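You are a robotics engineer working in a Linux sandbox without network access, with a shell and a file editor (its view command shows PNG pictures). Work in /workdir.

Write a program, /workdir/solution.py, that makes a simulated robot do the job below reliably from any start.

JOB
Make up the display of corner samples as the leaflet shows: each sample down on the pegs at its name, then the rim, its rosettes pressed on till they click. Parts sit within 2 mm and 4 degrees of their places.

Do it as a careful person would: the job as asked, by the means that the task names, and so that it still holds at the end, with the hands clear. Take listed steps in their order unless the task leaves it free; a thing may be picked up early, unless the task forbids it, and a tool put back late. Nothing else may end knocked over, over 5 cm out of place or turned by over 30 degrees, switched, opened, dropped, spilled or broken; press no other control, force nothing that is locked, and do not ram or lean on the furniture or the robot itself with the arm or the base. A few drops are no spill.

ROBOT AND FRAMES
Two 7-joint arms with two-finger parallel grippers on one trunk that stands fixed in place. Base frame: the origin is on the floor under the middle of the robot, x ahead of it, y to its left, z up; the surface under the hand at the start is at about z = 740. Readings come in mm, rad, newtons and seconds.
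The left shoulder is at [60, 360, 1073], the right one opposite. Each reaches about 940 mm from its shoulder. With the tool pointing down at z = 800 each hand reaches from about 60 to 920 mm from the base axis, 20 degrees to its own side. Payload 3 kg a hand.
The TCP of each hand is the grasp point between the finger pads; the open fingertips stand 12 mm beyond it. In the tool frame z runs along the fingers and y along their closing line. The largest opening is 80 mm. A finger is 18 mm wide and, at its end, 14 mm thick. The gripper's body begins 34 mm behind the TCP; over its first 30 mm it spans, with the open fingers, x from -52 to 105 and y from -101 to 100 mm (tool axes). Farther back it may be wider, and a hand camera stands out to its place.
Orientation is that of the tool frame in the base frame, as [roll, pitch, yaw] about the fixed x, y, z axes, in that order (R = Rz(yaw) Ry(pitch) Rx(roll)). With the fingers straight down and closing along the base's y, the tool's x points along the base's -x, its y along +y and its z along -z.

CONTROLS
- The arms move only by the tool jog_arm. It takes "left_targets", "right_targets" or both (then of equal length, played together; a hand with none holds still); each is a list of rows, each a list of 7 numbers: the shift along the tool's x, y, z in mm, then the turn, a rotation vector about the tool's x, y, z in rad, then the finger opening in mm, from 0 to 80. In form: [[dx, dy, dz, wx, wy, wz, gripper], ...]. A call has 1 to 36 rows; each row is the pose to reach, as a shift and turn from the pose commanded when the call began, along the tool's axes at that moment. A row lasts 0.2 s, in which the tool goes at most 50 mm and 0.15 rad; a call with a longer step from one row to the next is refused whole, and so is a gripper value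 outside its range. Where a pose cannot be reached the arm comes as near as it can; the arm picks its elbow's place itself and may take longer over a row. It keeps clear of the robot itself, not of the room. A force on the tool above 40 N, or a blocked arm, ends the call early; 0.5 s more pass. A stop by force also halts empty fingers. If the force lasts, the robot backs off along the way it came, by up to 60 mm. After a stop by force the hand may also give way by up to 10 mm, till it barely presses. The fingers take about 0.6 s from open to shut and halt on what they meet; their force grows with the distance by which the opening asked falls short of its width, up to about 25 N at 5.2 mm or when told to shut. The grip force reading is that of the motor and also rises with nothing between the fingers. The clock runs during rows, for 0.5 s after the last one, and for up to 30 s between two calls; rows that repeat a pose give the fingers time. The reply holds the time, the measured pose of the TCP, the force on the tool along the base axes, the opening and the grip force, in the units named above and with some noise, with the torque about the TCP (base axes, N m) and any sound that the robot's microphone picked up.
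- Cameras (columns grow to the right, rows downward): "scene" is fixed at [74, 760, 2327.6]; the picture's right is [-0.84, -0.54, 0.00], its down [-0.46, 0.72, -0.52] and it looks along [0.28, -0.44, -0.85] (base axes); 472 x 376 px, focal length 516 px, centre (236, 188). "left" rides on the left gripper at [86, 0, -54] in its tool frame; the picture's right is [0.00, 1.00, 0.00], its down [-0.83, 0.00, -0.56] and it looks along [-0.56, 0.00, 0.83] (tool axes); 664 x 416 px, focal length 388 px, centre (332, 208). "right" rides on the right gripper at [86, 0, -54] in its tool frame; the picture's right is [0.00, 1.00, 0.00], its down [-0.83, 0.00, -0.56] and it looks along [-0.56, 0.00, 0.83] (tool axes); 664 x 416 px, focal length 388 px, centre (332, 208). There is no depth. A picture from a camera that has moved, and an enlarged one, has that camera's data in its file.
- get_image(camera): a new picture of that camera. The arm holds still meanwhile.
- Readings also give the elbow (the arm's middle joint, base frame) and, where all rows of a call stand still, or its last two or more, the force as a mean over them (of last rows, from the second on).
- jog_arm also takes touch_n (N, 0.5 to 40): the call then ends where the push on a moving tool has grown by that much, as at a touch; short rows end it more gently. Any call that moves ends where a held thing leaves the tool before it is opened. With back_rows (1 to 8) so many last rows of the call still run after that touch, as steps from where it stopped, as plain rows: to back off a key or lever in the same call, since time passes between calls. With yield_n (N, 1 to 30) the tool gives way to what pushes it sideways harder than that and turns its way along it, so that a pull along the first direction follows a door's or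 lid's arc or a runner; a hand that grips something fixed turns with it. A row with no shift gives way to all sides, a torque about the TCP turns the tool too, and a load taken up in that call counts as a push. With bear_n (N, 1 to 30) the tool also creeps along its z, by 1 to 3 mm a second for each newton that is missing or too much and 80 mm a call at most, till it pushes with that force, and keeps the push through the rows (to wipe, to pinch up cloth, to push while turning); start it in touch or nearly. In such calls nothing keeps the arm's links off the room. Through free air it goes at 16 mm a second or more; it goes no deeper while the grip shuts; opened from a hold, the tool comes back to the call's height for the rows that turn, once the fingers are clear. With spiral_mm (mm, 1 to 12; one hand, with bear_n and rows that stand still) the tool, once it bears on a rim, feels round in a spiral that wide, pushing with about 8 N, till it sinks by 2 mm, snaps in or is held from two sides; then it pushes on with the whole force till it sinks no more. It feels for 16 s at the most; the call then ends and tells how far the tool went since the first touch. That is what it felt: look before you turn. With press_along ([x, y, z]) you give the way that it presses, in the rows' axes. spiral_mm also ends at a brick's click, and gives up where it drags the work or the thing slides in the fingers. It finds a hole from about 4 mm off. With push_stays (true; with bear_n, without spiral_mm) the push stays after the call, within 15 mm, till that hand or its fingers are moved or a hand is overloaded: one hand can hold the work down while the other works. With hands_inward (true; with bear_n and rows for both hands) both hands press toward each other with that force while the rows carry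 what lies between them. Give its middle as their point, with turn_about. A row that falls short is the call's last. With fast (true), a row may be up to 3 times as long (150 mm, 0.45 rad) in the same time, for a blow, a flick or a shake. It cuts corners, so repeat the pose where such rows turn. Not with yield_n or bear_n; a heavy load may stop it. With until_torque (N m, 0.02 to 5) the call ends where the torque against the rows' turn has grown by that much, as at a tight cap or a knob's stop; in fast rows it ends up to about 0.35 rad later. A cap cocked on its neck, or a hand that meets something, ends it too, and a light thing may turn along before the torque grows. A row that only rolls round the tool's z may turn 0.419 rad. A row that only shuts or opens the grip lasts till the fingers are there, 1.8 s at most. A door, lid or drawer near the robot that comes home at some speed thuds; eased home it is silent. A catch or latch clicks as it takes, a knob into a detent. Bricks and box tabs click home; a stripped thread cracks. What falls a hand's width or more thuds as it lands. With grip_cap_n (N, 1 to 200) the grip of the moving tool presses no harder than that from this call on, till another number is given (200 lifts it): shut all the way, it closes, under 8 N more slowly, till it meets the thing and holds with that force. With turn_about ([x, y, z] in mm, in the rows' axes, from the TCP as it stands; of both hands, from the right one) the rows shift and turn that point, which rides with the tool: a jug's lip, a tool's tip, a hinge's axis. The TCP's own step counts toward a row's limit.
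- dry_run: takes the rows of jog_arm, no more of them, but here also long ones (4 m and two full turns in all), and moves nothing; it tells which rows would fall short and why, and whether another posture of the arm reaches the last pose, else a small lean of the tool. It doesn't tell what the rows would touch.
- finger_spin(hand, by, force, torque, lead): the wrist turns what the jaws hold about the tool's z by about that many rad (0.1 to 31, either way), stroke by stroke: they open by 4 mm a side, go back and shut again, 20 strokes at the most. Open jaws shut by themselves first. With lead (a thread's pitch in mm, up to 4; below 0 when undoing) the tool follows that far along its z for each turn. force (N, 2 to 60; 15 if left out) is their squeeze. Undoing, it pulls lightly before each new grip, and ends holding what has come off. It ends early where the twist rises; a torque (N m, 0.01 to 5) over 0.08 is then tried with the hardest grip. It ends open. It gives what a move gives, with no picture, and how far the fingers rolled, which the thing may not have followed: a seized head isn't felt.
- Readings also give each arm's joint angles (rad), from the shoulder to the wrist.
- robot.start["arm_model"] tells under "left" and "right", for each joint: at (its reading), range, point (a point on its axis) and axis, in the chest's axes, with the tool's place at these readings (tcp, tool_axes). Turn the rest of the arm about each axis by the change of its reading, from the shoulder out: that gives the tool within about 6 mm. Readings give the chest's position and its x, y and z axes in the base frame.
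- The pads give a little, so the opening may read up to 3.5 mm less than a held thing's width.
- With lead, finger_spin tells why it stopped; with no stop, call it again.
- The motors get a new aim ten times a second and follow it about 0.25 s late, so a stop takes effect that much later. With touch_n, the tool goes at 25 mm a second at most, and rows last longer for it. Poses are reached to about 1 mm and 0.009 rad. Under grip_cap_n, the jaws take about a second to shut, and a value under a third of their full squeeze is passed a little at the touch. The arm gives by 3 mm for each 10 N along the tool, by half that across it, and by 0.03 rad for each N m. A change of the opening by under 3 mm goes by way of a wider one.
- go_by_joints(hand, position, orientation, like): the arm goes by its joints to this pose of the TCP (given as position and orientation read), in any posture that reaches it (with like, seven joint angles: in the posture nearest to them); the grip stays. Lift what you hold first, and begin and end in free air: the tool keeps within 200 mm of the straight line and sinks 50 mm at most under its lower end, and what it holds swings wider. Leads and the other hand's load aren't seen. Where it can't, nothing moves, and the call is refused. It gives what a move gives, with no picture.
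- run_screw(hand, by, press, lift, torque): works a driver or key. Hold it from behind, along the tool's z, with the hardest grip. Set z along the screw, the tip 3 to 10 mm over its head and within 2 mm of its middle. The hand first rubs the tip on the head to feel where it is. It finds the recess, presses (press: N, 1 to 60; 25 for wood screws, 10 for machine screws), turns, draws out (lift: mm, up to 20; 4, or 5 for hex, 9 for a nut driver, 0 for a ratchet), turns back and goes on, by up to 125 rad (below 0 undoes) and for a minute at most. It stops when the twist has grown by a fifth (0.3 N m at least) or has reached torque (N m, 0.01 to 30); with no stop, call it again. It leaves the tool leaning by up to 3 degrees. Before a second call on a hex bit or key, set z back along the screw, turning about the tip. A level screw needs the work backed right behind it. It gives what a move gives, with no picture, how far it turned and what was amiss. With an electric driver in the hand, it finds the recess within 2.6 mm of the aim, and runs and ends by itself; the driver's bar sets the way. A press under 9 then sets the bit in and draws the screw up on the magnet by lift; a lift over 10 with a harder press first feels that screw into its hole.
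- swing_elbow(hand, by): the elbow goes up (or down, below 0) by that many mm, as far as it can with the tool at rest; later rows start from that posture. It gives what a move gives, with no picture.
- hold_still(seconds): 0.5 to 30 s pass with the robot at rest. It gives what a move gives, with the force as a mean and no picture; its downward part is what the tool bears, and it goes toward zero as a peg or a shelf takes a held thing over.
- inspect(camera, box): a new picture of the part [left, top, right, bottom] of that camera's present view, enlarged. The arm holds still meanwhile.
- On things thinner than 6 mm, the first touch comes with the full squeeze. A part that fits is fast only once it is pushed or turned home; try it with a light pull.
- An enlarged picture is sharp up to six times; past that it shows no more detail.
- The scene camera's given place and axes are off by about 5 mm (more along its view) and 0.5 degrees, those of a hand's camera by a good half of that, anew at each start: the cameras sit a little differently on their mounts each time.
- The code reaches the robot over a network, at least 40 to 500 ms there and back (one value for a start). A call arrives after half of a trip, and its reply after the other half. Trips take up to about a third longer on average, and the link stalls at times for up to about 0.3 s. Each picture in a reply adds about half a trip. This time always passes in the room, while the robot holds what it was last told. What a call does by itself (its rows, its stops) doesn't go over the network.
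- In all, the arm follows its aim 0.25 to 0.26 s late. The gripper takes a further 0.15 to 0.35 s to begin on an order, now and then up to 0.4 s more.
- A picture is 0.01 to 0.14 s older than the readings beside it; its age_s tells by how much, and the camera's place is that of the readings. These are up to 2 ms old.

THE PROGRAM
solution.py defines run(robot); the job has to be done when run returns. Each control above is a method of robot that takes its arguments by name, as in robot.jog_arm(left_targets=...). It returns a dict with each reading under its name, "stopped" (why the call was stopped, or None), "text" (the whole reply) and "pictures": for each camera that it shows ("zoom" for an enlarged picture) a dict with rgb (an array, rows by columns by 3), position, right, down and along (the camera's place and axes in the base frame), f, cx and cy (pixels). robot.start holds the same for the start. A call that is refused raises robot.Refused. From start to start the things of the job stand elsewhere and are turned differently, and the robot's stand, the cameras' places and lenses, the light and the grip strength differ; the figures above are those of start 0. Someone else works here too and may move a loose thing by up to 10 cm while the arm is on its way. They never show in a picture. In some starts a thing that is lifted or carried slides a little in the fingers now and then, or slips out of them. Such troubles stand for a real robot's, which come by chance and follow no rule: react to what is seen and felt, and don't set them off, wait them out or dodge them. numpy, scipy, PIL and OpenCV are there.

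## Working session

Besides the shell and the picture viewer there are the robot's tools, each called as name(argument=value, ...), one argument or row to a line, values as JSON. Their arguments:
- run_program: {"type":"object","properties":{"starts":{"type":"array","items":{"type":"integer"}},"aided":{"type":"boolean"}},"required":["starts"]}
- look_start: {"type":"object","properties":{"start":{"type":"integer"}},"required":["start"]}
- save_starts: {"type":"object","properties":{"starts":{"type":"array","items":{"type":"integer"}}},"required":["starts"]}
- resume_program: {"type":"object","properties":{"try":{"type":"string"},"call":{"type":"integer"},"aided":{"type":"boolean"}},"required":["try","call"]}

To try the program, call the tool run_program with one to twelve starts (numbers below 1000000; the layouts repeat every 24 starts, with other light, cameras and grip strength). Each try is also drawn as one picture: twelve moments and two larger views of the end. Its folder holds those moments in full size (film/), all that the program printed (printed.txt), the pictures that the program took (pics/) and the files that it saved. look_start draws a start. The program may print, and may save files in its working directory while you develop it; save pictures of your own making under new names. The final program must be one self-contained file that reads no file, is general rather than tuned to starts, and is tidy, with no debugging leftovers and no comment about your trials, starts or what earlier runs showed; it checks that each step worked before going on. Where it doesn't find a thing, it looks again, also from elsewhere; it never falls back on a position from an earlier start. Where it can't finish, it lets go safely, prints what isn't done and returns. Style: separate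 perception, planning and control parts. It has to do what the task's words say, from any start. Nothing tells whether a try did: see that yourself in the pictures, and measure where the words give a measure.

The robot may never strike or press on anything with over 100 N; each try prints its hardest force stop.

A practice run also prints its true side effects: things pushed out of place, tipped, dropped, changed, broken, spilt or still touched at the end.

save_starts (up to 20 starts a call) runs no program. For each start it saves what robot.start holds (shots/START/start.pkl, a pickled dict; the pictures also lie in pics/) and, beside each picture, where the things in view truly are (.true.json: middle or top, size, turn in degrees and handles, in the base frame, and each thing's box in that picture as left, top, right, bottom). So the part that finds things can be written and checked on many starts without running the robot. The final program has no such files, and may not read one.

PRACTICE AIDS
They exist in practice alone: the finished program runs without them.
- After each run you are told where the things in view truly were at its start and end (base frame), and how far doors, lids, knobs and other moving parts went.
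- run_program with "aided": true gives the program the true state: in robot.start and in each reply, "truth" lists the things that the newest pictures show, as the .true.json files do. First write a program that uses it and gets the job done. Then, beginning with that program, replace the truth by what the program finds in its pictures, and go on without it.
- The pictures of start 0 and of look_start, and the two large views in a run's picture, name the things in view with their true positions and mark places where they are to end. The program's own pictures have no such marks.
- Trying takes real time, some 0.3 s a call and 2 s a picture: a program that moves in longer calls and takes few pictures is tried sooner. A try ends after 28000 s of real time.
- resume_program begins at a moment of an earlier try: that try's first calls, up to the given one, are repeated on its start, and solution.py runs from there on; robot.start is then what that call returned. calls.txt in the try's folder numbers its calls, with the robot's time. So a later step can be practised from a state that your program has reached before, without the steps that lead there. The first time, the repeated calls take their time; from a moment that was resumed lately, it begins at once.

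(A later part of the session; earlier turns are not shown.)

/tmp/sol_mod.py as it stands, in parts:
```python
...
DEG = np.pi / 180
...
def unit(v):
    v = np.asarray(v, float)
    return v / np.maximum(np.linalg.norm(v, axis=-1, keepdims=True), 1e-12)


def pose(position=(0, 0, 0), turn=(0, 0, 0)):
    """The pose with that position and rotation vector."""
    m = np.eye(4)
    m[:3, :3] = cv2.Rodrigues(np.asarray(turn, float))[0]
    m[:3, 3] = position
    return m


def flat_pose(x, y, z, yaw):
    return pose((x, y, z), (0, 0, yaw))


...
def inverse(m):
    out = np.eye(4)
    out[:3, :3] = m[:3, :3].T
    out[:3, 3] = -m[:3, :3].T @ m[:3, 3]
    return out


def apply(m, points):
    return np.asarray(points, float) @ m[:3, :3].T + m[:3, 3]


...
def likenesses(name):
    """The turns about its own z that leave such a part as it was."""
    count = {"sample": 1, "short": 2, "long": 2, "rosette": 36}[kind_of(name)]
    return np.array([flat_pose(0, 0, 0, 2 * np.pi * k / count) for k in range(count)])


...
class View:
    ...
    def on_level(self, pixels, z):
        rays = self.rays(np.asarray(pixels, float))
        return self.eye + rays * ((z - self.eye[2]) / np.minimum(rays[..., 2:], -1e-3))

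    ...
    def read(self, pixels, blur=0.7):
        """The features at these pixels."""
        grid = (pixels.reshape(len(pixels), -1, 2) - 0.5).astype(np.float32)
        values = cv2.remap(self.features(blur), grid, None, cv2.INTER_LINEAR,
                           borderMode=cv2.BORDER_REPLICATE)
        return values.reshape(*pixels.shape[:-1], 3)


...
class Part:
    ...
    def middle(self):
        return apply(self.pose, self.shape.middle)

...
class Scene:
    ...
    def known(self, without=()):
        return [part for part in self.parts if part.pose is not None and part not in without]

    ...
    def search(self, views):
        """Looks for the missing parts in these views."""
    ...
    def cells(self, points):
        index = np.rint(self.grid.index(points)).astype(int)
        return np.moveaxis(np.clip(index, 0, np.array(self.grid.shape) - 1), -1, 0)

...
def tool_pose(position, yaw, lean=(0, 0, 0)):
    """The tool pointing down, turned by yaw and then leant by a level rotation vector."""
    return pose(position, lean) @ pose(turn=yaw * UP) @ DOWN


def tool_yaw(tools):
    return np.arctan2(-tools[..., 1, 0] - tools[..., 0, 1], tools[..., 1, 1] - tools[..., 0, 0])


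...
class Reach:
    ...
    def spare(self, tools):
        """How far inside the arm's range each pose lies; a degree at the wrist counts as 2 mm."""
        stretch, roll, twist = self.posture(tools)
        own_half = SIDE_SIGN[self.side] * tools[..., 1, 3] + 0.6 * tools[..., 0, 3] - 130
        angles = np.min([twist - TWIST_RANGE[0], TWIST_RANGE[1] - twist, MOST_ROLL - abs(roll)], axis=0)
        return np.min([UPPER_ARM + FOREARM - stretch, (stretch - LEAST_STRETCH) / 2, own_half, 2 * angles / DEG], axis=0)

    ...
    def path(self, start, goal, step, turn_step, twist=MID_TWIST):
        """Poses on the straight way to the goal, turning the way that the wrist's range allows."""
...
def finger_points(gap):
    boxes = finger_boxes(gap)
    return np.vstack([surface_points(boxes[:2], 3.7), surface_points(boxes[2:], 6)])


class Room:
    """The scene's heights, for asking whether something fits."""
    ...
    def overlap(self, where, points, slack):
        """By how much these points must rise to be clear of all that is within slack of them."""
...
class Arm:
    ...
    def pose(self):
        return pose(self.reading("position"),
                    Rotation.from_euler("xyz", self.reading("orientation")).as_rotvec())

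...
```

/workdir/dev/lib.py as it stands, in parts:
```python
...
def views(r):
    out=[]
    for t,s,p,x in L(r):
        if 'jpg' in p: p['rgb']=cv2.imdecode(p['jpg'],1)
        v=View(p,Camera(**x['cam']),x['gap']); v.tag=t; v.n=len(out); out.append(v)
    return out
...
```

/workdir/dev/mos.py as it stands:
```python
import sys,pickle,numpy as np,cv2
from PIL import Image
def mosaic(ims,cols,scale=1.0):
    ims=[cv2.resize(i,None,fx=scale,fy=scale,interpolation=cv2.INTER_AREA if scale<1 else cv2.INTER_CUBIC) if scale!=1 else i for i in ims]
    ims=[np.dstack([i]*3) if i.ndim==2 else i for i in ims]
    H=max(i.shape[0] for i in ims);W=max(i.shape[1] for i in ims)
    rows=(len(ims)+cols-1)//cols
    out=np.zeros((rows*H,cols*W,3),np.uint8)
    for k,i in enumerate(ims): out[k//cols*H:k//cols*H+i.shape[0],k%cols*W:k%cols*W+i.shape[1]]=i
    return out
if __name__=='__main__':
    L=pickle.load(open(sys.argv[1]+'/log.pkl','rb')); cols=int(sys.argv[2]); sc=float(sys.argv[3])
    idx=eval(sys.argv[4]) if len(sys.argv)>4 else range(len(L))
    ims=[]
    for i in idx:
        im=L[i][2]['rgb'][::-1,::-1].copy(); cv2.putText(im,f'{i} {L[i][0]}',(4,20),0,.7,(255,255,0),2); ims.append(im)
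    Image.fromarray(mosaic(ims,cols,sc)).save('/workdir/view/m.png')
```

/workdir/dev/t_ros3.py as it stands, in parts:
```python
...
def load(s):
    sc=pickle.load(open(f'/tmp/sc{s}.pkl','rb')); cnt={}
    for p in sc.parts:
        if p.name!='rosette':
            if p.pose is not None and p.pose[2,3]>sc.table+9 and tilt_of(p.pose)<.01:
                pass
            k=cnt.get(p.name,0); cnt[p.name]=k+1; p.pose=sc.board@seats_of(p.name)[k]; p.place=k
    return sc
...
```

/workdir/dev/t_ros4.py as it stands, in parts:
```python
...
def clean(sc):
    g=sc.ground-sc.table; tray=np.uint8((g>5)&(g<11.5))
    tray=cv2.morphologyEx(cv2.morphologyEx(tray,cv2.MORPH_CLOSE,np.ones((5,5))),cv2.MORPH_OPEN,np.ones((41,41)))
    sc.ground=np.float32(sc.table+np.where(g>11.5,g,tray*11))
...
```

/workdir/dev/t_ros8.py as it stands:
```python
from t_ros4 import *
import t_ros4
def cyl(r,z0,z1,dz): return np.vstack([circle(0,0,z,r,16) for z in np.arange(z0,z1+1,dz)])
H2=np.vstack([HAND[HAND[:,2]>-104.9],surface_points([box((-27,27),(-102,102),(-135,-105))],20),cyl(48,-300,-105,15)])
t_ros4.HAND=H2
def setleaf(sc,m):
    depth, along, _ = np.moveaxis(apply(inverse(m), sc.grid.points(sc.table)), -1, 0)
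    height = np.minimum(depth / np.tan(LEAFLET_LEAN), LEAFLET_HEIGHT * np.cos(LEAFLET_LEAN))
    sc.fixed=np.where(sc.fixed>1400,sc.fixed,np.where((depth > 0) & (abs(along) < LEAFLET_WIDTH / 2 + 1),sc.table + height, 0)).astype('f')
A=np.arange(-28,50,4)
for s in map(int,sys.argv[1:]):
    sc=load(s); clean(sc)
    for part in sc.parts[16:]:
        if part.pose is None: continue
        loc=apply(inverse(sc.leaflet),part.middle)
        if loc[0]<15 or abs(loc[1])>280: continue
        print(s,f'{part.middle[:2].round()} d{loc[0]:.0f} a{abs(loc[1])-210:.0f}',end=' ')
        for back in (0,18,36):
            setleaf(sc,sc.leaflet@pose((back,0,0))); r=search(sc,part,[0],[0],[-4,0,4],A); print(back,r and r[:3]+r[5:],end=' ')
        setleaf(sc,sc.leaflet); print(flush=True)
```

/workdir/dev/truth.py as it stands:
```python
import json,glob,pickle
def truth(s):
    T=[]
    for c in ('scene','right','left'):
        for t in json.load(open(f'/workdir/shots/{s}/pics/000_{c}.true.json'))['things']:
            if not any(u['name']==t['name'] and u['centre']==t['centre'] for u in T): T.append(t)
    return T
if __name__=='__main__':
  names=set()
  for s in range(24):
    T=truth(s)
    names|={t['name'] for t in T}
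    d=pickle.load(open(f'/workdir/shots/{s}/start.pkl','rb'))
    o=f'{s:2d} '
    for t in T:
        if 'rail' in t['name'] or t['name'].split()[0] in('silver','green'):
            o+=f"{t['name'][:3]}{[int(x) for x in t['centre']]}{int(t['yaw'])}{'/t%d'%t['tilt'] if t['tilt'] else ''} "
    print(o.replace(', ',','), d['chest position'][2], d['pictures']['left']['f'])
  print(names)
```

View /workdir/view/m.png

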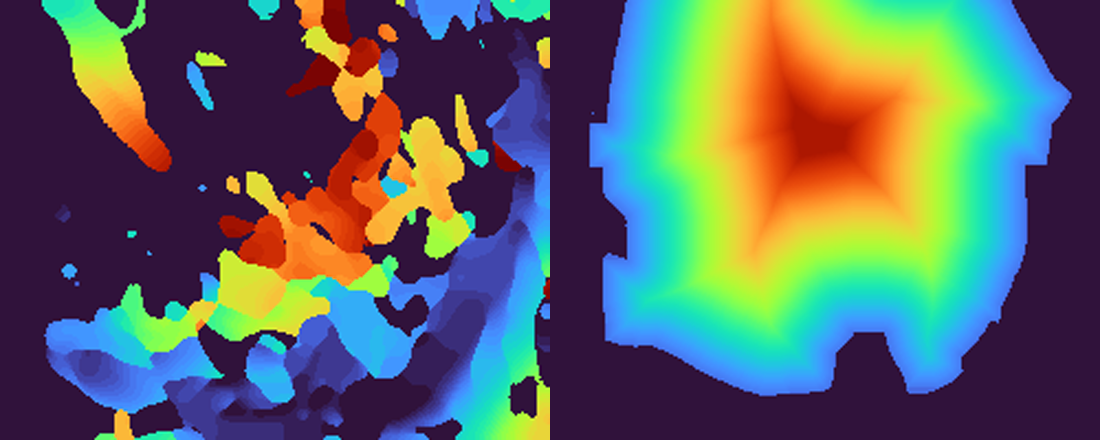

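```bash
cd /workdir/dev; python3 - <<'E'
s=open('t_ros8.py').read()
s=s.replace("clean(sc)\n","clean(sc); g=sc.ground; sc.ground=np.where(g>sc.table+11.5,sc.table+6+(g-sc.table-12)*.5,g)\n")
s=s.replace("(0,18,36)","(0,30)").replace("search(sc,part,[0],[0],[-4,0,4],A); print(back,r and r[:3]+r[5:],end=' ')","search(sc,part,[0],[0,-12,12,-24,24],[0],A); print(back,r and r[:3]+r[4:5]+r[6:],end=' ')")
open('t_ros8.py','w').write(s)
E
export OMP_NUM_THREADS=1; python3 t_ros8.py 0 1 2 3 8 11 12 > /tmp/a.txt & sleep 2; python3 t_ros8.py 15 16 17 18 20 22 > /tmp/b.txt; wait; cat /tmp/a.txt /tmp/b.txt; cat > /tmp/a.py <<'E'
import sys; sys.path.insert(0,'/workdir/dev')
from lib import *
v=views('023_start15')[7]
for p in ((219,72),(300,58),(187,207)): print(v.on_level(v.size-np.array(p,float),739))
E
python3 /tmp/a.py
```

```text
0 [ 921. -330.] d75 a68 0 None 30 (3, 10, 32, 0, -170) 
1 [ 880. -313.] d23 a38 0 (9, 44, -24, 24, 40) 30 (12, 60, 36, 24, -180) 
2 [886. 273.] d28 a29 0 (12, 40, 40, 24, 120) 30 (12, 40, 40, 24, 120) 
3 [ 889. -308.] d32 a33 0 (9, 31, 40, -24, -130) 30 (12, 50, 36, 0, -180) 
3 [909. 192.] d52 a48 0 (7, 18, 44, 0, 150) 30 (12, 20, 40, 0, 170) 
8 [ 905. -304.] d70 a46 0 (7, 18, 40, 12, -140) 30 (12, 26, 40, 12, -150) 
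11 [ 928. -324.] d71 a48 0 (3, 3, 40, 0, -140) 30 (9, 5, 40, 0, -150) 
11 [915. 174.] d58 a29 0 None 30 None 
12 [874. 120.] d17 a26 0 (12, 33, 40, 24, 120) 30 (12, 33, 40, 24, 120) 
15 [891. 187.] d33 a33 0 (9, 32, 40, 24, 130) 30 (12, 34, 36, -12, 180) 
15 [ 880. -314.] d22 a48 0 (12, 59, 36, 0, -180) 30 (12, 59, 36, 0, -180) 
16 [898. 128.] d40 a34 0 (3, 19, 40, 24, 130) 30 (12, 19, 40, 24, 130) 
16 [ 905. -364.] d48 a38 0 (12, 7, 40, 24, -140) 30 (12, 20, 40, 12, -160) 
17 [ 879. -209.] d21 a34 0 (12, 34, 36, -24, -130) 30 (12, 47, 32, 24, -180) 
18 [ 916. -363.] d59 a38 0 (2, 7, 44, 12, -140) 30 (9, 15, 40, 12, -150) 
20 [903. 228.] d46 a33 0 (5, 21, 40, 24, 120) 30 (12, 21, 40, 24, 120) 
20 [ 884. -282.] d27 a57 0 (7, 54, 36, 12, 180) 30 (12, 54, 36, 12, 180) 
22 [ 889. -223.] d19 a60 0 (12, 45, 40, -12, -170) 30 (12, 45, 40, -12, -170) 
22 [892. 293.] d24 a36 0 (12, 42, 36, 24, 130) 30 (12, 47, 36, 0, 180) 
[1055.69 -262.42  739.  ]
[1081.26 -356.85  739.  ]
[ 863.5  -263.86  739.  ]
```

```bash
cd /workdir/dev; python3 - <<'E'
s=open('t_ros8.py').read()
s=s.replace("    for part in sc.parts[16:]:\n","    for part in sorted(sc.known(sc.parts[:16]),key=lambda p:p.middle[0]):\n").replace("if loc[0]<15 or abs(loc[1])>280: continue","if loc[0]<30 or abs(loc[1])>280: part.pose=None; continue").replace("print(flush=True)","print(flush=True); part.pose=None").replace("(0,30)","(0,15,30)")
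open('t_ros8.py','w').write(s)
E
export OMP_NUM_THREADS=1; python3 t_ros8.py 0 3 8 11  > /tmp/a.txt & sleep 2; python3 t_ros8.py 15 16 18 20 > /tmp/b.txt; wait; cat /tmp/a.txt /tmp/b.txt
```

```text
0 [ 921. -330.] d75 a68 0 (12, 18, 40, -12, -140) 15 (12, 22, 40, -12, -150) 30 (12, 22, 40, -12, -150) 
3 [ 889. -308.] d32 a33 0 (9, 31, 40, -24, -130) 15 (12, 41, 36, -24, -130) 30 (12, 50, 36, 0, -180) 
3 [909. 192.] d52 a48 0 (7, 18, 44, 0, 150) 15 (7, 20, 40, 0, 170) 30 (12, 20, 40, 0, 170) 
8 [ 905. -304.] d70 a46 0 (7, 18, 40, 12, -140) 15 (9, 18, 40, 12, -140) 30 (12, 26, 40, 12, -150) 
11 [915. 174.] d58 a29 0 None 15 None 30 None 
11 [ 928. -324.] d71 a48 0 (2, 6, 44, 0, -140) 15 (7, 5, 40, 0, -150) 30 (9, 5, 40, 0, -150) 
15 [891. 187.] d33 a33 0 (9, 32, 40, 24, 130) 15 (12, 33, 36, 24, 130) 30 (12, 34, 36, -12, 180) 
16 [898. 128.] d40 a34 0 (3, 19, 40, 24, 130) 15 (12, 19, 40, 24, 130) 30 (12, 19, 40, 24, 130) 
16 [ 905. -364.] d48 a38 0 (12, 7, 40, 24, -140) 15 (12, 19, 40, 24, -150) 30 (12, 20, 40, 12, -160) 
18 [ 916. -363.] d59 a38 0 (2, 7, 44, 12, -140) 15 (2, 16, 44, 0, -140) 30 (9, 15, 40, 12, -150) 
20 [903. 228.] d46 a33 0 (5, 21, 40, 24, 120) 15 (12, 21, 40, 24, 120) 30 (12, 21, 40, 24, 120) 
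```

```bash
cd /workdir/dev; cat > /tmp/a.py <<'E'
import sys; sys.path.insert(0,'/workdir/dev'); sys.argv=sys.argv[:1]
from t_ros8 import *
sc=load(11); clean(sc); g=sc.ground; sc.ground=np.where(g>sc.table+11.5,sc.table+6+(g-sc.table-12)*.5,g)
part=min(sc.parts[16:],key=lambda p:np.linalg.norm(p.middle[:2]-(915,174)))
for p in sc.parts[16:]:
    if p is not part: p.pose=None
print(apply(inverse(sc.leaflet),part.middle),sc.leaflet[:3,3])
for back in (0,30):
  setleaf(sc,sc.leaflet@pose((back,0,0))); room=Room(sc,[part])
  for yaw,lean in ((180,36),(180,44),(160,40),(140,40),(-20,-24)):
    t=tool_pose((0,0,0),0,(0,lean*DEG,0)); t[2,3]=2.2-apply(t,finger_points(29))[:,2].min(); T=flat_pose(*part.pose[:3,3],yaw*DEG)@t
    room.overlap(T,H2,3); P=apply(T,H2); o=room.widened[3][tuple(sc.cells(P))]-P[:,2]; k=o.argmax()
    print(back,yaw,lean,'spare',R['left'].spare(T).round(),'fing',round(room.overlap(T,finger_points(29),2),1),'hand',o[k].round(),H2[k],P[k].round())
E
python3 /tmp/a.py
```

```text
[ 58.17 239.08   6.  ] [857.03 -65.58 739.7 ]
0 180 36 spare 6.0 fing 115.3 hand 43.0 [ 19.    34.63 -34.  ] [910. 139. 795.]
0 180 44 spare 12.0 fing 115.1 hand 34.0 [ 19.    34.63 -34.  ] [905. 139. 794.]
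0 160 40 spare -8.0 fing 98.7 hand 58.0 [108.  14. -49.] [958. 143. 863.]
0 140 40 spare -5.0 fing 81.4 hand 55.0 [108.    -4.67 -49.  ] [957. 144. 863.]
0 -20 -24 spare -11.0 fing 101.3 hand 61.0 [-53. -18. -47.] [936. 147. 821.]
30 180 36 spare 6.0 fing 63.4 hand -9.0 [ 19.    34.63 -34.  ] [910. 139. 795.]
30 180 44 spare 12.0 fing 63.2 hand -14.0 [-53. -18. -47.] [844. 192. 753.]
30 160 40 spare -8.0 fing 46.8 hand 6.0 [108.  14. -49.] [958. 143. 863.]
30 140 40 spare -5.0 fing 29.5 hand 3.0 [108.    -4.67 -49.  ] [957. 144. 863.]
30 -20 -24 spare -11.0 fing 49.3 hand 9.0 [-53. -18. -47.] [936. 147. 821.]
```

```bash
cd /workdir/dev; cat > /tmp/a.py <<'E'
import sys; sys.path.insert(0,'/workdir/dev'); sys.argv=sys.argv[:1]
from t_ros8 import *
def hook(sc,part,rolls,leans,gaps,h,back):
    room=Room(sc,[part]); side='left' if part.middle[1]>sc.board[1,3] else 'right'; out=[]
    for lean in np.array(leans)*DEG:
      for roll in np.array(rolls)*DEG:
        for gap in gaps:
          for sg in (1,-1):
            t=pose(turn=(roll,0,0))@tool_pose((0,0,0),0,(0,lean,0))
            tip=apply(t,(-9*np.sign(lean),sg*gap/2,11.5))
            t[:3,3]=np.array((0,sg*back,h))-tip
            T=part.pose@likenesses('rosette')@t; sp=R[side].spare(T)
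            for k in np.flatnonzero(sp>3):
                d=-sg*unit(T[k][:3,1]*[1,1,0])
                if d[0]>-.3 or room.overlap(T[k],finger_points(gap),2)>-.5: continue
                m=next((m for m in (20,16,12,9,7,5,3,2) if room.overlap(T[k],H2,m)<-min(m,3)),0)
                if m: out.append((min(m,sp[k]/2),m,round(sp[k]),round(lean/DEG),round(roll/DEG),gap*sg,round(tool_yaw(T[k])/DEG),'dir',round(np.arctan2(d[1],d[0])/DEG)))
    return max(out)[1:] if out else None
for s,at in ((11,(915,174)),(11,(928,-324)),(18,(916,-363)),(16,(898,128)),(20,(903,228))):
  sc=load(s); clean(sc); g=sc.ground; sc.ground=np.where(g>sc.table+11.5,sc.table+6+(g-sc.table-12)*.5,g)
  part=min(sc.parts[16:],key=lambda p:np.linalg.norm(p.middle[:2]-at))
  for p in sc.parts[16:]:
    if p is not part: p.pose=None
  print(s,at,[hook(sc,part,[0,-6,6,-12,12],np.arange(-28,54,4),[80,60],h,b) for h,b in ((6,13),(10.5,10))],flush=True)
E
python3 /tmp/a.py
```

```text
11 (915, 174) [(7, 16, 52, 0, -80, 120, 'dir', -150), (16, 22, 44, -6, -80, 118, 'dir', -150)]
11 (928, -324) [None, None]
18 (916, -363) [None, (12, 27, 52, -6, 80, -133, 'dir', 140)]
16 (898, 128) [(16, 26, 44, 0, -80, 130, 'dir', -140), (16, 27, 48, 6, -80, 133, 'dir', -140)]
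20 (903, 228) [(16, 28, 44, 0, -80, 120, 'dir', -150), (20, 34, 48, 0, -80, 120, 'dir', -150)]
```

```bash
cd /workdir; ls; wc -l src/*.py; cat src/00*.py src/10*.py src/20*.py
```

```text
__pycache__
dev
pics
runs
shots
solution.py
src
start0
view
   106 src/00_head.py
   241 src/10_kit.py
   260 src/20_fit.py
   135 src/25_board.py
   160 src/30_find.py
   317 src/35_scene.py
   149 src/40_reach.py
   345 src/45_plan.py
   103 src/50_arm.py
   422 src/60_job.py
  2238 total
"""Makes up the display of corner samples: samples on their pegs, then the rim, then the rosettes.

The file has five parts: geometry, the kit's shapes, perception, planning and control.
Lengths are in mm and angles in rad. A pose is a 4 x 4 matrix.
"""
from dataclasses import dataclass, field
from functools import cache
from itertools import accumulate

import cv2
import numpy as np
from scipy.ndimage import binary_fill_holes, distance_transform_edt
from scipy.optimize import least_squares, linear_sum_assignment
from scipy.spatial import ConvexHull
from scipy.spatial.distance import cdist
from scipy.spatial.transform import Rotation

# ======================================================================================
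# Geometry
# ======================================================================================

DEG = np.pi / 180
UP = np.array([0.0, 0.0, 1.0])


def unit(v):
    v = np.asarray(v, float)
    return v / np.maximum(np.linalg.norm(v, axis=-1, keepdims=True), 1e-12)


def pose(position=(0, 0, 0), turn=(0, 0, 0)):
    """The pose with that position and rotation vector."""
    m = np.eye(4)
    m[:3, :3] = cv2.Rodrigues(np.asarray(turn, float))[0]
    m[:3, 3] = position
    return m


def flat_pose(x, y, z, yaw):
    return pose((x, y, z), (0, 0, yaw))


def raised(where, height):
    return pose(height * UP) @ where


def inverse(m):
    out = np.eye(4)
    out[:3, :3] = m[:3, :3].T
    out[:3, 3] = -m[:3, :3].T @ m[:3, 3]
    return out


def apply(m, points):
    return np.asarray(points, float) @ m[:3, :3].T + m[:3, 3]


def turn_of(m):
    return Rotation.from_matrix(m[:3, :3]).as_rotvec()


def yaw_of(m):
    return np.arctan2(m[1, 0], m[0, 0])


def tilt_of(m):
    return np.arccos(np.clip(m[2, 2], -1, 1))


def nearest_angle(angle, to):
    return to + (angle - to + np.pi) % (2 * np.pi) - np.pi


def box(x, y, z):
    """The six numbers (middle, half sizes) of the box with these spans."""
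    spans = np.sort(np.array([x, y, z], float))
    return np.r_[spans.mean(1), np.diff(spans)[:, 0] / 2]


CORNER_SIGNS = np.array([[i, j, k] for i in (-1, 1) for j in (-1, 1) for k in (-1, 1)], float)


def box_corners(b, margin=0.0):
    return b[:3] + CORNER_SIGNS * (b[3:] + margin)


def surface_points(boxes, spacing):
    points = []
    for b in boxes:
        axes = [np.linspace(-1, 1, int(2 * half / spacing) + 2) for half in b[3:]]
        cube = np.stack(np.meshgrid(*axes), -1).reshape(-1, 3)
        points.append(b[:3] + b[3:] * cube[np.abs(cube).max(1) == 1])
    return np.vstack(points)


def hull_planes(points):
    """Outward planes (n, d) of the convex hull: n . p + d < 0 inside."""
    planes = ConvexHull(points).equations
    return planes[np.unique(planes.round(4), axis=0, return_index=True)[1]]


def moved_planes(m, planes):
    normals = planes[:, :3] @ m[:3, :3].T
    return np.c_[normals, planes[:, 3] - normals @ m[:3, 3]]


# ======================================================================================
# The kit: what the leaflet asks for, and the shapes of the parts
# ======================================================================================

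# Names on the board from left to right, far row first. The leaflet's steps 2 to 5 fill it in
# this order, three samples a step.
ROWS = (("gold", "black", "red", "white", "green", "walnut"),
        ("blue", "silver", "orange", "plum", "pine", "pink"))

LEG, LEG_WIDTH, LEG_BEVEL = 85.0, 18.0, 0.2
# Cross sections of the mouldings as (distance from the outer edge, height).
PROFILES = {
    "flat": [(0, 16.4), (1.1, 17.6), (16.9, 17.6), (18, 16.4)],
    "step": [(0, 19.1), (0.9, 20), (7.2, 20), (8.1, 17.2), (12.6, 17.2), (13.5, 13.9), (18, 13.7)],
    "cove": [(0, 19.2), (1.1, 20.3), (3.8, 20.3), (5.4, 17.6), (9.9, 14.9), (14.3, 13.8),
             (16.1, 15), (18, 13.5)],
    "round": [(0, 13.3), (1.4, 16.6), (4.5, 18.9), (9, 20), (13.5, 18.9), (16.6, 16.6), (18, 13.3)],
}
SAMPLE_PROFILE = {"gold": "cove", "silver": "cove", "white": "step", "blue": "step", "pink": "step",
                  "red": "round", "walnut": "round", "plum": "round",
                  "black": "flat", "green": "flat", "orange": "flat", "pine": "flat"}

# Their colours against the board's felt: brightness, red against green, blue against green.
COLOURS = {"gold": (-0.25, 0.26, -0.9), "black": (-0.88, 0.05, -0.04), "red": (-0.4, 0.95, -0.08),
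           "white": (0.35, 0.02, -0.04), "green": (-0.43, -0.48, -0.4), "walnut": (-0.47, 0.22, -0.13),
           "blue": (-0.35, -0.27, 0.48), "silver": (0.17, -0.01, -0.01), "orange": (-0.25, 0.56, -0.76),
           "plum": (-0.29, 0.41, 0.47), "pine": (0.12, 0.17, -0.36), "pink": (0.25, 0.36, 0.1),
           "short": (-0.2, 0.26, -0.39), "long": (-0.2, 0.26, -0.39), "rosette": (-0.6, 0.18, -0.75)}
KIT = [*ROWS[0], *ROWS[1], *["short"] * 2, *["long"] * 2, *["rosette"] * 4]

RAIL_WIDTH, RAIL_HEIGHT, RAIL_BEVEL = 22.0, 14.0, 0.17
RAIL_LENGTH = {"short": 304.0, "long": 364.0}
RAIL_HOLE = 3.7
ROSETTE_PROFILE = [(10.5, 0), (10.5, 9.3), (8, 9.7), (6.9, 12.6)]   # (radius, height)

# The board's frame is in the middle of its top, x toward the far row, y toward the tips.
BOARD_THICKNESS = 14.5
ROW_X, FIRST_TIP_Y, SLOT_PITCH = 65.46, 148.8, 45.456
PEG_AT, PEG_HEIGHT = 60.0, 7.0
POST_X, POST_Y, POST_HEIGHT = 141.0, 171.0, 21.0
TRAY_HEIGHT = 11.0
LEAFLET_WIDTH, LEAFLET_HEIGHT, LEAFLET_LEAN = 420.0, 297.0, 30 * DEG


class Shape:
    """A body in its own frame: points on its edges, convex hulls that hide, boxes that collide."""

    def __init__(self, spacing, boxes=(), middle=(0, 0, 0)):
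        self.spacing = spacing
        self.boxes = np.array(boxes, float).reshape(-1, 6)
        self.middle = np.array(middle, float)
        self.hulls = []
        self.skin = np.zeros((0, 3))        # points on top, where its colour is read
        self.edge_rows = []

    def add_edge(self, a, b, normal_1, normal_2, printed=False):
        a, b = np.asarray(a, float), np.asarray(b, float)
        length = np.linalg.norm(b - a)
        count = max(1, round(length / self.spacing))
        sharp = printed or np.dot(normal_1, normal_2) < np.cos(40 * DEG)
        for k in range(count):
            self.edge_rows.append([*(a + (b - a) * (k + 0.5) / count), *((b - a) / length),
                                   *normal_1, *normal_2, length / count, sharp])

    def add_print(self, corners, closed=True):
        """Lines drawn on a face that looks up."""
        ends = list(corners[1:]) + ([corners[0]] if closed else [])
        for a, b in zip(corners, ends):
            self.add_edge(a, b, UP, UP, printed=True)

    def add_loft(self, rings):
        """The solid through these rings, which run anticlockwise seen from the last one."""
        rings = np.asarray(rings, float)
        after = np.roll(rings, -1, axis=1)
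        sides = unit(np.cross(after[1:] - rings[:-1], rings[1:] - after[:-1]))
        caps = unit(np.cross(rings, after).sum(1))
        faces = np.concatenate([np.broadcast_to(-caps[0], sides[:1].shape), sides,
                                np.broadcast_to(caps[-1], sides[:1].shape)])
        for i, ring in enumerate(rings):
            for j, point in enumerate(ring):
                self.add_edge(point, after[i, j], faces[i, j], faces[i + 1, j])
                if i + 1 < len(rings):
                    self.add_edge(point, rings[i + 1, j], sides[i, j], sides[i, j - 1])

    def done(self):
        table = np.array(self.edge_rows)
        self.points, self.tangents = table[:, 0:3], table[:, 3:6]
        self.normals = table[:, 6:12].reshape(-1, 2, 3)
        self.lengths, self.sharp = table[:, 12], table[:, 13] > 0
        self.weights = self.lengths.copy()
        return self


def circle(x, y, z, radius, count=24):
    angles = np.arange(count) * 2 * np.pi / count
    return np.c_[x + radius * np.cos(angles), y + radius * np.sin(angles), np.full(count, z)]


def sample_shape(top):
    """Origin under the outer corner; the legs run along x and y."""
    height = max(z for _, z in top)
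    shape = Shape(3.0, [box((0, LEG), (0, LEG_WIDTH), (0, height)),
                        box((0, LEG_WIDTH), (0, LEG), (0, height))], (28, 28, 9))
    top = [(np.interp(w, (0, LEG_WIDTH), (LEG_BEVEL, LEG_WIDTH - LEG_BEVEL)), z) for w, z in top]
    section = [(LEG_BEVEL, 0), (LEG_WIDTH - LEG_BEVEL, 0)] + top[::-1]
    shape.add_loft([[(w, LEG, z) for w, z in section], [(w, w, z) for w, z in section],
                    [(LEG, w, z) for w, z in section]])
    for (w0, z0), (w1, z1) in zip(top, top[1:]):
        slab = np.array([(along, w, z) for w, high in ((w0 - 0.3, z0), (w1 + 0.3, z1))
                         for z in (0, high) for along in (w, LEG)])
        slab[:, :2] = np.clip(slab[:, :2], LEG_BEVEL, [LEG, LEG_WIDTH - LEG_BEVEL])
        shape.hulls += [hull_planes(slab), hull_planes(slab[:, [1, 0, 2]])]
    skin = np.array([(along, w, np.interp(w, *zip(*top)))
                     for along in np.arange(16, 81, 4) for w in (3.5, 6, 9, 12, 14.5)])
    shape.skin = np.vstack([skin, skin[:, [1, 0, 2]]])
    return shape.done()


def rail_shape(kind):
    """Origin under the middle, x along the rail. Short rails have the lower half of each lap."""
    end, half = RAIL_LENGTH[kind] / 2 - RAIL_BEVEL, RAIL_WIDTH / 2 - RAIL_BEVEL
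    neck, lap = end - RAIL_WIDTH - RAIL_BEVEL, RAIL_HEIGHT / 2
    cuts = np.linspace(-end, end, 7)
    shape = Shape(4.0, [box(x, (-half, half), (0, RAIL_HEIGHT)) for x in zip(cuts, cuts[1:])],
                  (0, 0, lap))
    side = [(-end, 0), (end, 0), (end, lap), (neck, lap), (neck, RAIL_HEIGHT),
            (-neck, RAIL_HEIGHT), (-neck, lap), (-end, lap)]
    tongue = (0, lap)
    if kind == "long":
        side = [(x, RAIL_HEIGHT - z) for x, z in side[::-1]]
        tongue = (lap, RAIL_HEIGHT)
    shape.add_loft([[(x, y, z) for x, z in side] for y in (half, -half)])
    for sign in (-1, 1):
        shape.add_print(circle(sign * (end - half), 0, tongue[1], RAIL_HOLE, 12))
        if kind == "long":
            shape.add_print([(sign * neck, y, RAIL_HEIGHT) for y in (-half, half)], closed=False)
    shape.hulls = [hull_planes(box_corners(box(x, (-half, half), z)))
                   for x, z in (((-neck, neck), (0, RAIL_HEIGHT)), ((-end, end), tongue))]
    shape.skin = np.array([(x, y, RAIL_HEIGHT) for x in np.arange(5 - neck, neck, 10)
                           for y in (-6, 0, 6)])
    shape.done()
    shape.weights[abs(shape.points[:, 0]) > neck - 1] *= 3      # only its ends tell a rail from a plank
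    return shape


def rosette_shape():
    """Origin under the middle."""
    radius, height = ROSETTE_PROFILE[0][0], ROSETTE_PROFILE[-1][1]
    shape = Shape(2.5, [box((-radius, radius), (-radius, radius), (0, height))], (0, 0, 6))
    shape.add_loft([circle(0, 0, z, r) for r, z in ROSETTE_PROFILE])
    shape.hulls = [hull_planes(np.vstack([circle(0, 0, z, r, 12) for r, z in rings]))
                   for rings in (ROSETTE_PROFILE[:2], ROSETTE_PROFILE[2:])]
    shape.skin = np.vstack([circle(0, 0, height, 2, 4), circle(0, 0, height, 5, 10),
                            circle(0, 0, 9.6, 9, 12)])
    return shape.done()


def slot_pose(row, column):
    """Where a sample belongs, in the board's frame."""
    return flat_pose(ROW_X * (1 - 2 * row), FIRST_TIP_Y - column * SLOT_PITCH, 0, 225 * DEG)


SLOTS = {name: slot_pose(i, j) for i, row in enumerate(ROWS) for j, name in enumerate(row)}
POSTS = [(x, y) for x in (POST_X, -POST_X) for y in (POST_Y, -POST_Y)]


def board_shape():
    """Its edges are the printed outlines, less the stretches that labels and pegs cover."""
    pins = [(x, y, POST_HEIGHT) for x, y in POSTS]
    pins += [apply(slot, peg) for slot in SLOTS.values()
             for peg in ((PEG_AT, 9, PEG_HEIGHT), (9, PEG_AT, PEG_HEIGHT))]
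    slab = box((-POST_X - 11, POST_X + 11), (-POST_Y - 11, POST_Y + 11), (-BOARD_THICKNESS, 0))
    shape = Shape(4.0, [slab] + [box((x - 3, x + 3), (y - 3, y + 3), (0, z)) for x, y, z in pins])
    w = LEG_WIDTH
    lines = [((0, 2), (0, 83)), ((w, 22), (w, 52)), ((w, 70), (w, 83)), ((2, LEG), (16, LEG)),
             ((2, 0), (9, 0)), ((68, 0), (83, 0)), ((70, w), (83, w)), ((LEG, 2), (LEG, 16))]
    for slot in SLOTS.values():
        for line in lines:
            shape.add_print(apply(slot, np.c_[np.array(line), [0, 0]]), closed=False)
    return shape.done()


def leaflet_shape():
    """Its lower edges. The origin is where its plane meets the table, x away from the reader."""
    shape = Shape(8.0)
    slope = np.array([np.sin(LEAFLET_LEAN), 0, np.cos(LEAFLET_LEAN)])
    shape.add_print([rise * slope + (0, side * LEAFLET_WIDTH / 2, 0)
                     for side, rise in ((1, 120), (1, 4.5), (-1, 4.5), (-1, 120))], closed=False)
    return shape.done()


SAMPLE_SHAPES = {name: sample_shape(top) for name, top in PROFILES.items()}
SHAPES = {**{name: SAMPLE_SHAPES[profile] for name, profile in SAMPLE_PROFILE.items()},
          "short": rail_shape("short"), "long": rail_shape("long"), "rosette": rosette_shape()}
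BOARD, LEAFLET = board_shape(), leaflet_shape()


def kind_of(name):
    return "sample" if name in SLOTS else name


def holes_of(name):
    """Where such a part takes its pegs or posts."""
    if name in RAIL_LENGTH:
        return [(sign * (RAIL_LENGTH[name] - RAIL_WIDTH) / 2, 0, 0) for sign in (1, -1)]
    return [(0, 0, 0)] if name == "rosette" else [(PEG_AT, 9, 0), (9, PEG_AT, 0)]


def press_points(name):
    """Where to press such a part down."""
    if name in RAIL_LENGTH:
        return [(sign * (RAIL_LENGTH[name] / 2 - 42), 0, RAIL_HEIGHT) for sign in (1, -1)]
    top = 2 * SHAPES[name].boxes[0, 5]
    return [(0, 0, top)] if name == "rosette" else [(45, 9, top), (9, 45, top)]


def seats_of(name):
    """The poses in the board's frame at which such a part may end."""
    if name in SLOTS:
        return [SLOTS[name]]
    if name == "short":
        return [flat_pose(0, y, 0, 0) for y in (POST_Y, -POST_Y)]
    if name == "long":
        return [flat_pose(x, 0, 0, np.pi / 2) for x in (POST_X, -POST_X)]
    return [flat_pose(x, y, RAIL_HEIGHT, 0) for x, y in POSTS]


@cache
def likenesses(name):
    """The turns about its own z that leave such a part as it was."""
    count = {"sample": 1, "short": 2, "long": 2, "rosette": 36}[kind_of(name)]
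    return np.array([flat_pose(0, 0, 0, 2 * np.pi * k / count) for k in range(count)])


def finger_boxes(gap):
    """Pads first, then the two shanks, in the tool's frame."""
    g = gap / 2
    return np.array([box((-9, 9), (s * g, s * (g + 14.5)), (-7.5, 11.5)) for s in (1, -1)]
                    + [box((-10.5, 10.5), (s * (g + 5), s * (g + 27)), (-35, -7.5)) for s in (1, -1)])


# ======================================================================================
# Perception: pictures and the fit of a shape's edges to them
# ======================================================================================

# Log colour to (brightness, red against green, blue against green).
OPPONENT = np.array([[1 / 3, 1 / 3, 1 / 3], [1, -1, 0], [0, -1, 1]], np.float32)


def warmth(values):
    return values[..., 1] - values[..., 2]


def stated_camera(picture):
    """The camera's pose as the picture gives it: x right, y down, z along the view."""
    u, _, v = np.linalg.svd(np.stack([picture[k] for k in ("right", "down", "along")], 1))
    m = np.eye(4)
    m[:3, :3], m[:3, 3] = u @ v, picture["position"]
    return m


@dataclass
class Camera:
    """What is known of one hand's camera."""
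    mount: np.ndarray                                                # stated pose on the tool
    shift: np.ndarray = field(default_factory=lambda: np.zeros(3))   # error of its stated place
    error: np.ndarray = field(default_factory=lambda: np.eye(4))     # true pose in the stated one
    white: np.ndarray = field(default_factory=lambda: np.full(3, 120.0))   # how it shows the felt


class View:
    """One picture from a hand's camera."""

    def __init__(self, picture, camera, gap):
        self.rgb = np.asarray(picture["rgb"], np.float32)
        self.camera, self.gap = camera, gap
        self.stated = stated_camera(picture)
        self.f = picture["f"]
        self.centre = np.array([picture["cx"], picture["cy"]], float)
        self.size = np.array(self.rgb.shape[1::-1], float)
        self.blurred = {}
        self.update()

    def update(self):
        """Takes over the camera's present calibration."""
        stated = pose(-self.camera.shift) @ self.stated
        self.pose = stated @ self.camera.error
        self.tool = stated @ inverse(self.camera.mount)
        self.eye = self.pose[:3, 3]
        self.fingers = [moved_planes(self.tool, hull_planes(box_corners(b, 1)))
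                        for b in finger_boxes(self.gap)]

    def project(self, points):
        local = (points - self.eye) @ self.pose[:3, :3]
        return self.centre + self.f * local[..., :2] / np.maximum(local[..., 2:], 1.0)

    def in_frame(self, pixels, margin=2):
        return ((pixels > margin) & (pixels < self.size - margin)).all(-1)

    def rays(self, pixels):
        local = np.concatenate([(pixels - self.centre) / self.f, np.ones_like(pixels[..., :1])], -1)
        return local @ self.pose[:3, :3].T

    def on_level(self, pixels, z):
        rays = self.rays(np.asarray(pixels, float))
        return self.eye + rays * ((z - self.eye[2]) / np.minimum(rays[..., 2:], -1e-3))

    def hidden(self, points, hulls=()):
        """Which points lie behind the fingers or these hulls."""
        hidden = np.zeros(len(points), bool)
        for planes in [*self.fingers, *hulls]:
            near = points @ planes[:, :3].T + planes[:, 3] + 0.15
            far = planes[:, :3] @ self.eye + planes[:, 3] + 0.15
            with np.errstate(divide="ignore", invalid="ignore"):
                cut = near / (near - far)
            enter = np.where(near > 0, np.where(far > 0, np.inf, cut), 0).max(1)
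            leave = np.where((near <= 0) & (far > 0), cut, 1).min(1)
            hidden |= enter < leave
        return hidden

    def sees(self, points, hulls=()):
        seen = self.in_frame(self.project(points))
        seen[seen] = ~self.hidden(points[seen], hulls)
        return seen

    def features(self, blur):
        """Brightness and two colour differences on a log scale, zero on the board's felt."""
        key = (round(blur, 1), tuple(self.camera.white))
        if key not in self.blurred:
            rgb = cv2.GaussianBlur(self.rgb, (0, 0), key[0]) * (120 / self.camera.white).astype("f")
            self.blurred[key] = np.log((rgb + 12) / 132) @ OPPONENT.T
        return self.blurred[key]

    def read(self, pixels, blur=0.7):
        """The features at these pixels."""
        grid = (pixels.reshape(len(pixels), -1, 2) - 0.5).astype(np.float32)
        values = cv2.remap(self.features(blur), grid, None, cv2.INTER_LINEAR,
                           borderMode=cv2.BORDER_REPLICATE)
        return values.reshape(*pixels.shape[:-1], 3)


def world_hulls(shape, where):
    return [moved_planes(where, planes) for planes in shape.hulls]


class EdgeScan:
    """A shape's visible edges in one view, and the picture's edges found across each of them."""

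    STEPS = 20

    def __init__(self, view, shape, where, hulls, reach):
        """reach: how far to search to either side, in mm at the shape."""
        points = apply(where, shape.points)
        normals = shape.normals @ where[:3, :3].T
        facing = np.einsum("nij,nj->ni", normals, unit(view.eye - points))
        outline = facing.prod(1) < 0
        keep = outline | (shape.sharp & (facing > 0).all(1))
        lifted = points + 0.1 * normals.sum(1)
        keep[keep] = view.sees(lifted[keep], [*hulls, *world_hulls(shape, where)])
        self.view, self.count = view, keep.sum()
        self.local, self.points, self.outline = shape.points[keep], points[keep], outline[keep]
        if not self.count:
            return
        self.pixels = view.project(self.points)
        along = view.project(self.points + 0.5 * shape.tangents[keep] @ where[:3, :3].T) - self.pixels
        self.scale = view.f / ((self.points - view.eye) @ view.pose[:3, 2])
        foreshortening = np.minimum(2 * np.linalg.norm(along, axis=1) / self.scale, 1)
        self.weight = shape.weights[keep] * foreshortening * np.where(self.outline, 1, 0.5)
        along = unit(along)
        self.across = along[:, ::-1] * [-1, 1]
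        self.step = max(0.5, reach * np.median(self.scale) / self.STEPS)
        self.offsets = np.arange(-self.STEPS, self.STEPS + 1) * self.step
        spread = np.clip(0.3 * shape.lengths[keep] * foreshortening * self.scale, 0.3, 5)
        self.find_peaks(along * spread[:, None])

    def find_peaks(self, aside):
        span = np.arange(-self.STEPS - 3, self.STEPS + 4) * self.step
        line = self.pixels[:, None] + self.across[:, None] * span[None, :, None]
        blur = max(0.7, round(self.step * 1.6) / 2)
        values = sum(self.view.read(line + k * aside[:, None], blur) for k in (-1, 0, 1)) / 3
        change = np.linalg.norm((values[:, 4:] - values[:, :-4]) * [1, 1.3, 1.3], axis=2)
        before, middle, after = change[:, :-2], change[:, 1:-1], change[:, 2:]
        peak = (middle > before) & (middle >= after) & self.view.in_frame(line[:, 3:-3], 1)
        bend = np.minimum(before - 2 * middle + after, -1e-6)
        self.places = self.offsets + self.step * np.clip(0.5 * (before - after) / bend, -0.5, 0.5)
        self.strength = peak * middle ** 2 / (middle ** 2 + 0.07 ** 2)
        self.contrast = middle

    def shift_rate(self):
        """Pixels across each edge for each mm that its point moves along the base's axes."""
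        axes = self.view.pose[:3, :3]
        slope = ((self.pixels - self.view.centre) / self.view.f * self.across).sum(1)
        return self.scale[:, None] * (self.across @ axes[:, :2].T - slope[:, None] * axes[:, 2])

    def jacobian(self, frame):
        """The same for a shift and a turn in that frame."""
        rate = self.shift_rate() @ frame[:3, :3]
        return np.c_[rate, np.cross(apply(inverse(frame), self.points), rate)]

    def match(self, shifts, width):
        """For each edge, moved by shifts, the best peak near it: its place and its worth."""
        worth = self.strength * np.exp(-0.5 * ((self.places - shifts[:, None]) / width) ** 2)
        best = (worth * self.contrast ** 0.3).argmax(1)
        rows = np.arange(self.count)
        return self.places[rows, best], worth[rows, best]

    def worth_table(self, width):
        kernel = np.exp(-0.5 * ((self.offsets[:, None] - self.offsets) / width) ** 2).astype("f")
        return (self.strength[:, :, None].astype("f") * kernel).max(1)


@dataclass
class Fit:
    pose: np.ndarray
    quality: float = 0.0      # share of the visible edges that the pictures confirm
    seen: float = 0.0         # length of the visible edges
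    doubt: np.ndarray = field(default_factory=lambda: np.full(6, np.inf))


def scan_views(shape, where, views, hulls, reach):
    scans = [EdgeScan(view, shape, where, hulls, reach) for view in views]
    return [scan for scan in scans if scan.count >= 4]


def search_step(scans, frame, spread, rng):
    """The best of many trial moves, drawn ever closer round the best so far."""
    tables = [(s.jacobian(frame) / s.step, s.worth_table(1.6 * s.step), s.weight) for s in scans]
    best, width = np.zeros((1, 6)), spread
    for count in (1500, 500, 300):
        trials = best[rng.integers(len(best), size=count)] + rng.uniform(-1, 1, (count, 6)) * width
        trials = np.vstack([best, trials])
        score = 0
        for rate, table, weight in tables:
            index = np.rint(trials @ rate.T + EdgeScan.STEPS).astype(int)
            inside = (index >= 0) & (index < table.shape[1])
            score = score + (table[np.arange(len(table)), index * inside] * inside) @ weight
        score = score * (1 - 0.01 * ((trials / spread) ** 2).sum(1))
        best, width = trials[np.argsort(-score)[:8]], width / 3
    return best[0]


def solve_step(scans, frame, drift, prior, width):
    """Reweighted least squares on the nearest peaks. width: their tolerance in mm."""
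    rates = [s.jacobian(frame) for s in scans]
    move = np.zeros(6)
    for _ in range(6):
        normal, right = np.diag(prior ** -2.0), -drift * prior ** -2.0
        for scan, rate in zip(scans, rates):
            tolerance = max(0.8, width * np.median(scan.scale))
            places, worth = scan.match(rate @ move, tolerance)
            weight = worth * scan.weight / 10 / (0.3 ** 2 + (0.15 * scan.scale) ** 2)
            normal += rate.T @ (rate * weight[:, None])
            right += rate.T @ (places * weight)
        move = np.linalg.solve(normal, right)
    return move, np.sqrt(np.diag(np.linalg.inv(normal)))


def edge_quality(scans):
    """The share of the edges that the pictures confirm, and their length."""
    total = sum(s.weight.sum() for s in scans)
    confirmed = sum(s.match(np.zeros(s.count), max(0.8, 0.4 * np.median(s.scale)))[1] @ s.weight
                    for s in scans)
    return confirmed / max(total, 1e-6), total


def fit_shape(shape, guess, views, spread, hulls=(), frame=None):
    """The pose near the guess at which the shape's edges lie on those of the pictures.

    spread: how far off the guess may be, as three shifts and three turns in frame
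    (by default the base's axes at the shape's middle).
    """
    spread = np.maximum(np.asarray(spread, float), 1e-4)
    if frame is None:
        frame = pose(apply(guess, shape.middle))
    lever = np.abs(apply(inverse(frame) @ guess, shape.points)).max(0)
    sweep = spread[3:] * np.hypot(lever[[1, 0, 0]], lever[[2, 2, 1]])
    reach = max(spread[:3].max(), sweep.max())
    rng = np.random.default_rng(0)
    drift, where, doubt = np.zeros(6), guess, None
    stages = [(1.0, None)] * int(reach > 1) + [(2.5 / reach, None)] * int(reach > 6)
    for share, width in stages + [(0, 0.7), (0, 0.4), (0, 0.3)]:
        scans = scan_views(shape, where, views, hulls, max(2.0, 1.5 * reach * share))
        if not scans:
            return Fit(guess)
        if width is None:
            drift = drift + search_step(scans, frame, spread * share, rng)
        else:
            move, doubt = solve_step(scans, frame, drift, spread / 2, width)
            drift = drift + move
        where = frame @ pose(drift[:3], drift[3:]) @ inverse(frame) @ guess
    return Fit(where, *edge_quality(scan_views(shape, where, views, hulls, 2.0)), doubt)


def skin_colour(shape, where, views, hulls=()):
    """The median features of a shape's top, or None if it is out of sight."""
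    points = apply(where, shape.skin + 0.3 * UP)
    values = [view.read(view.project(points[seen])[:, None])[:, 0] for view in views
              for seen in [view.sees(points, hulls)] if seen.sum() > 5]
    return np.median(np.vstack(values), axis=0) if values else None
```

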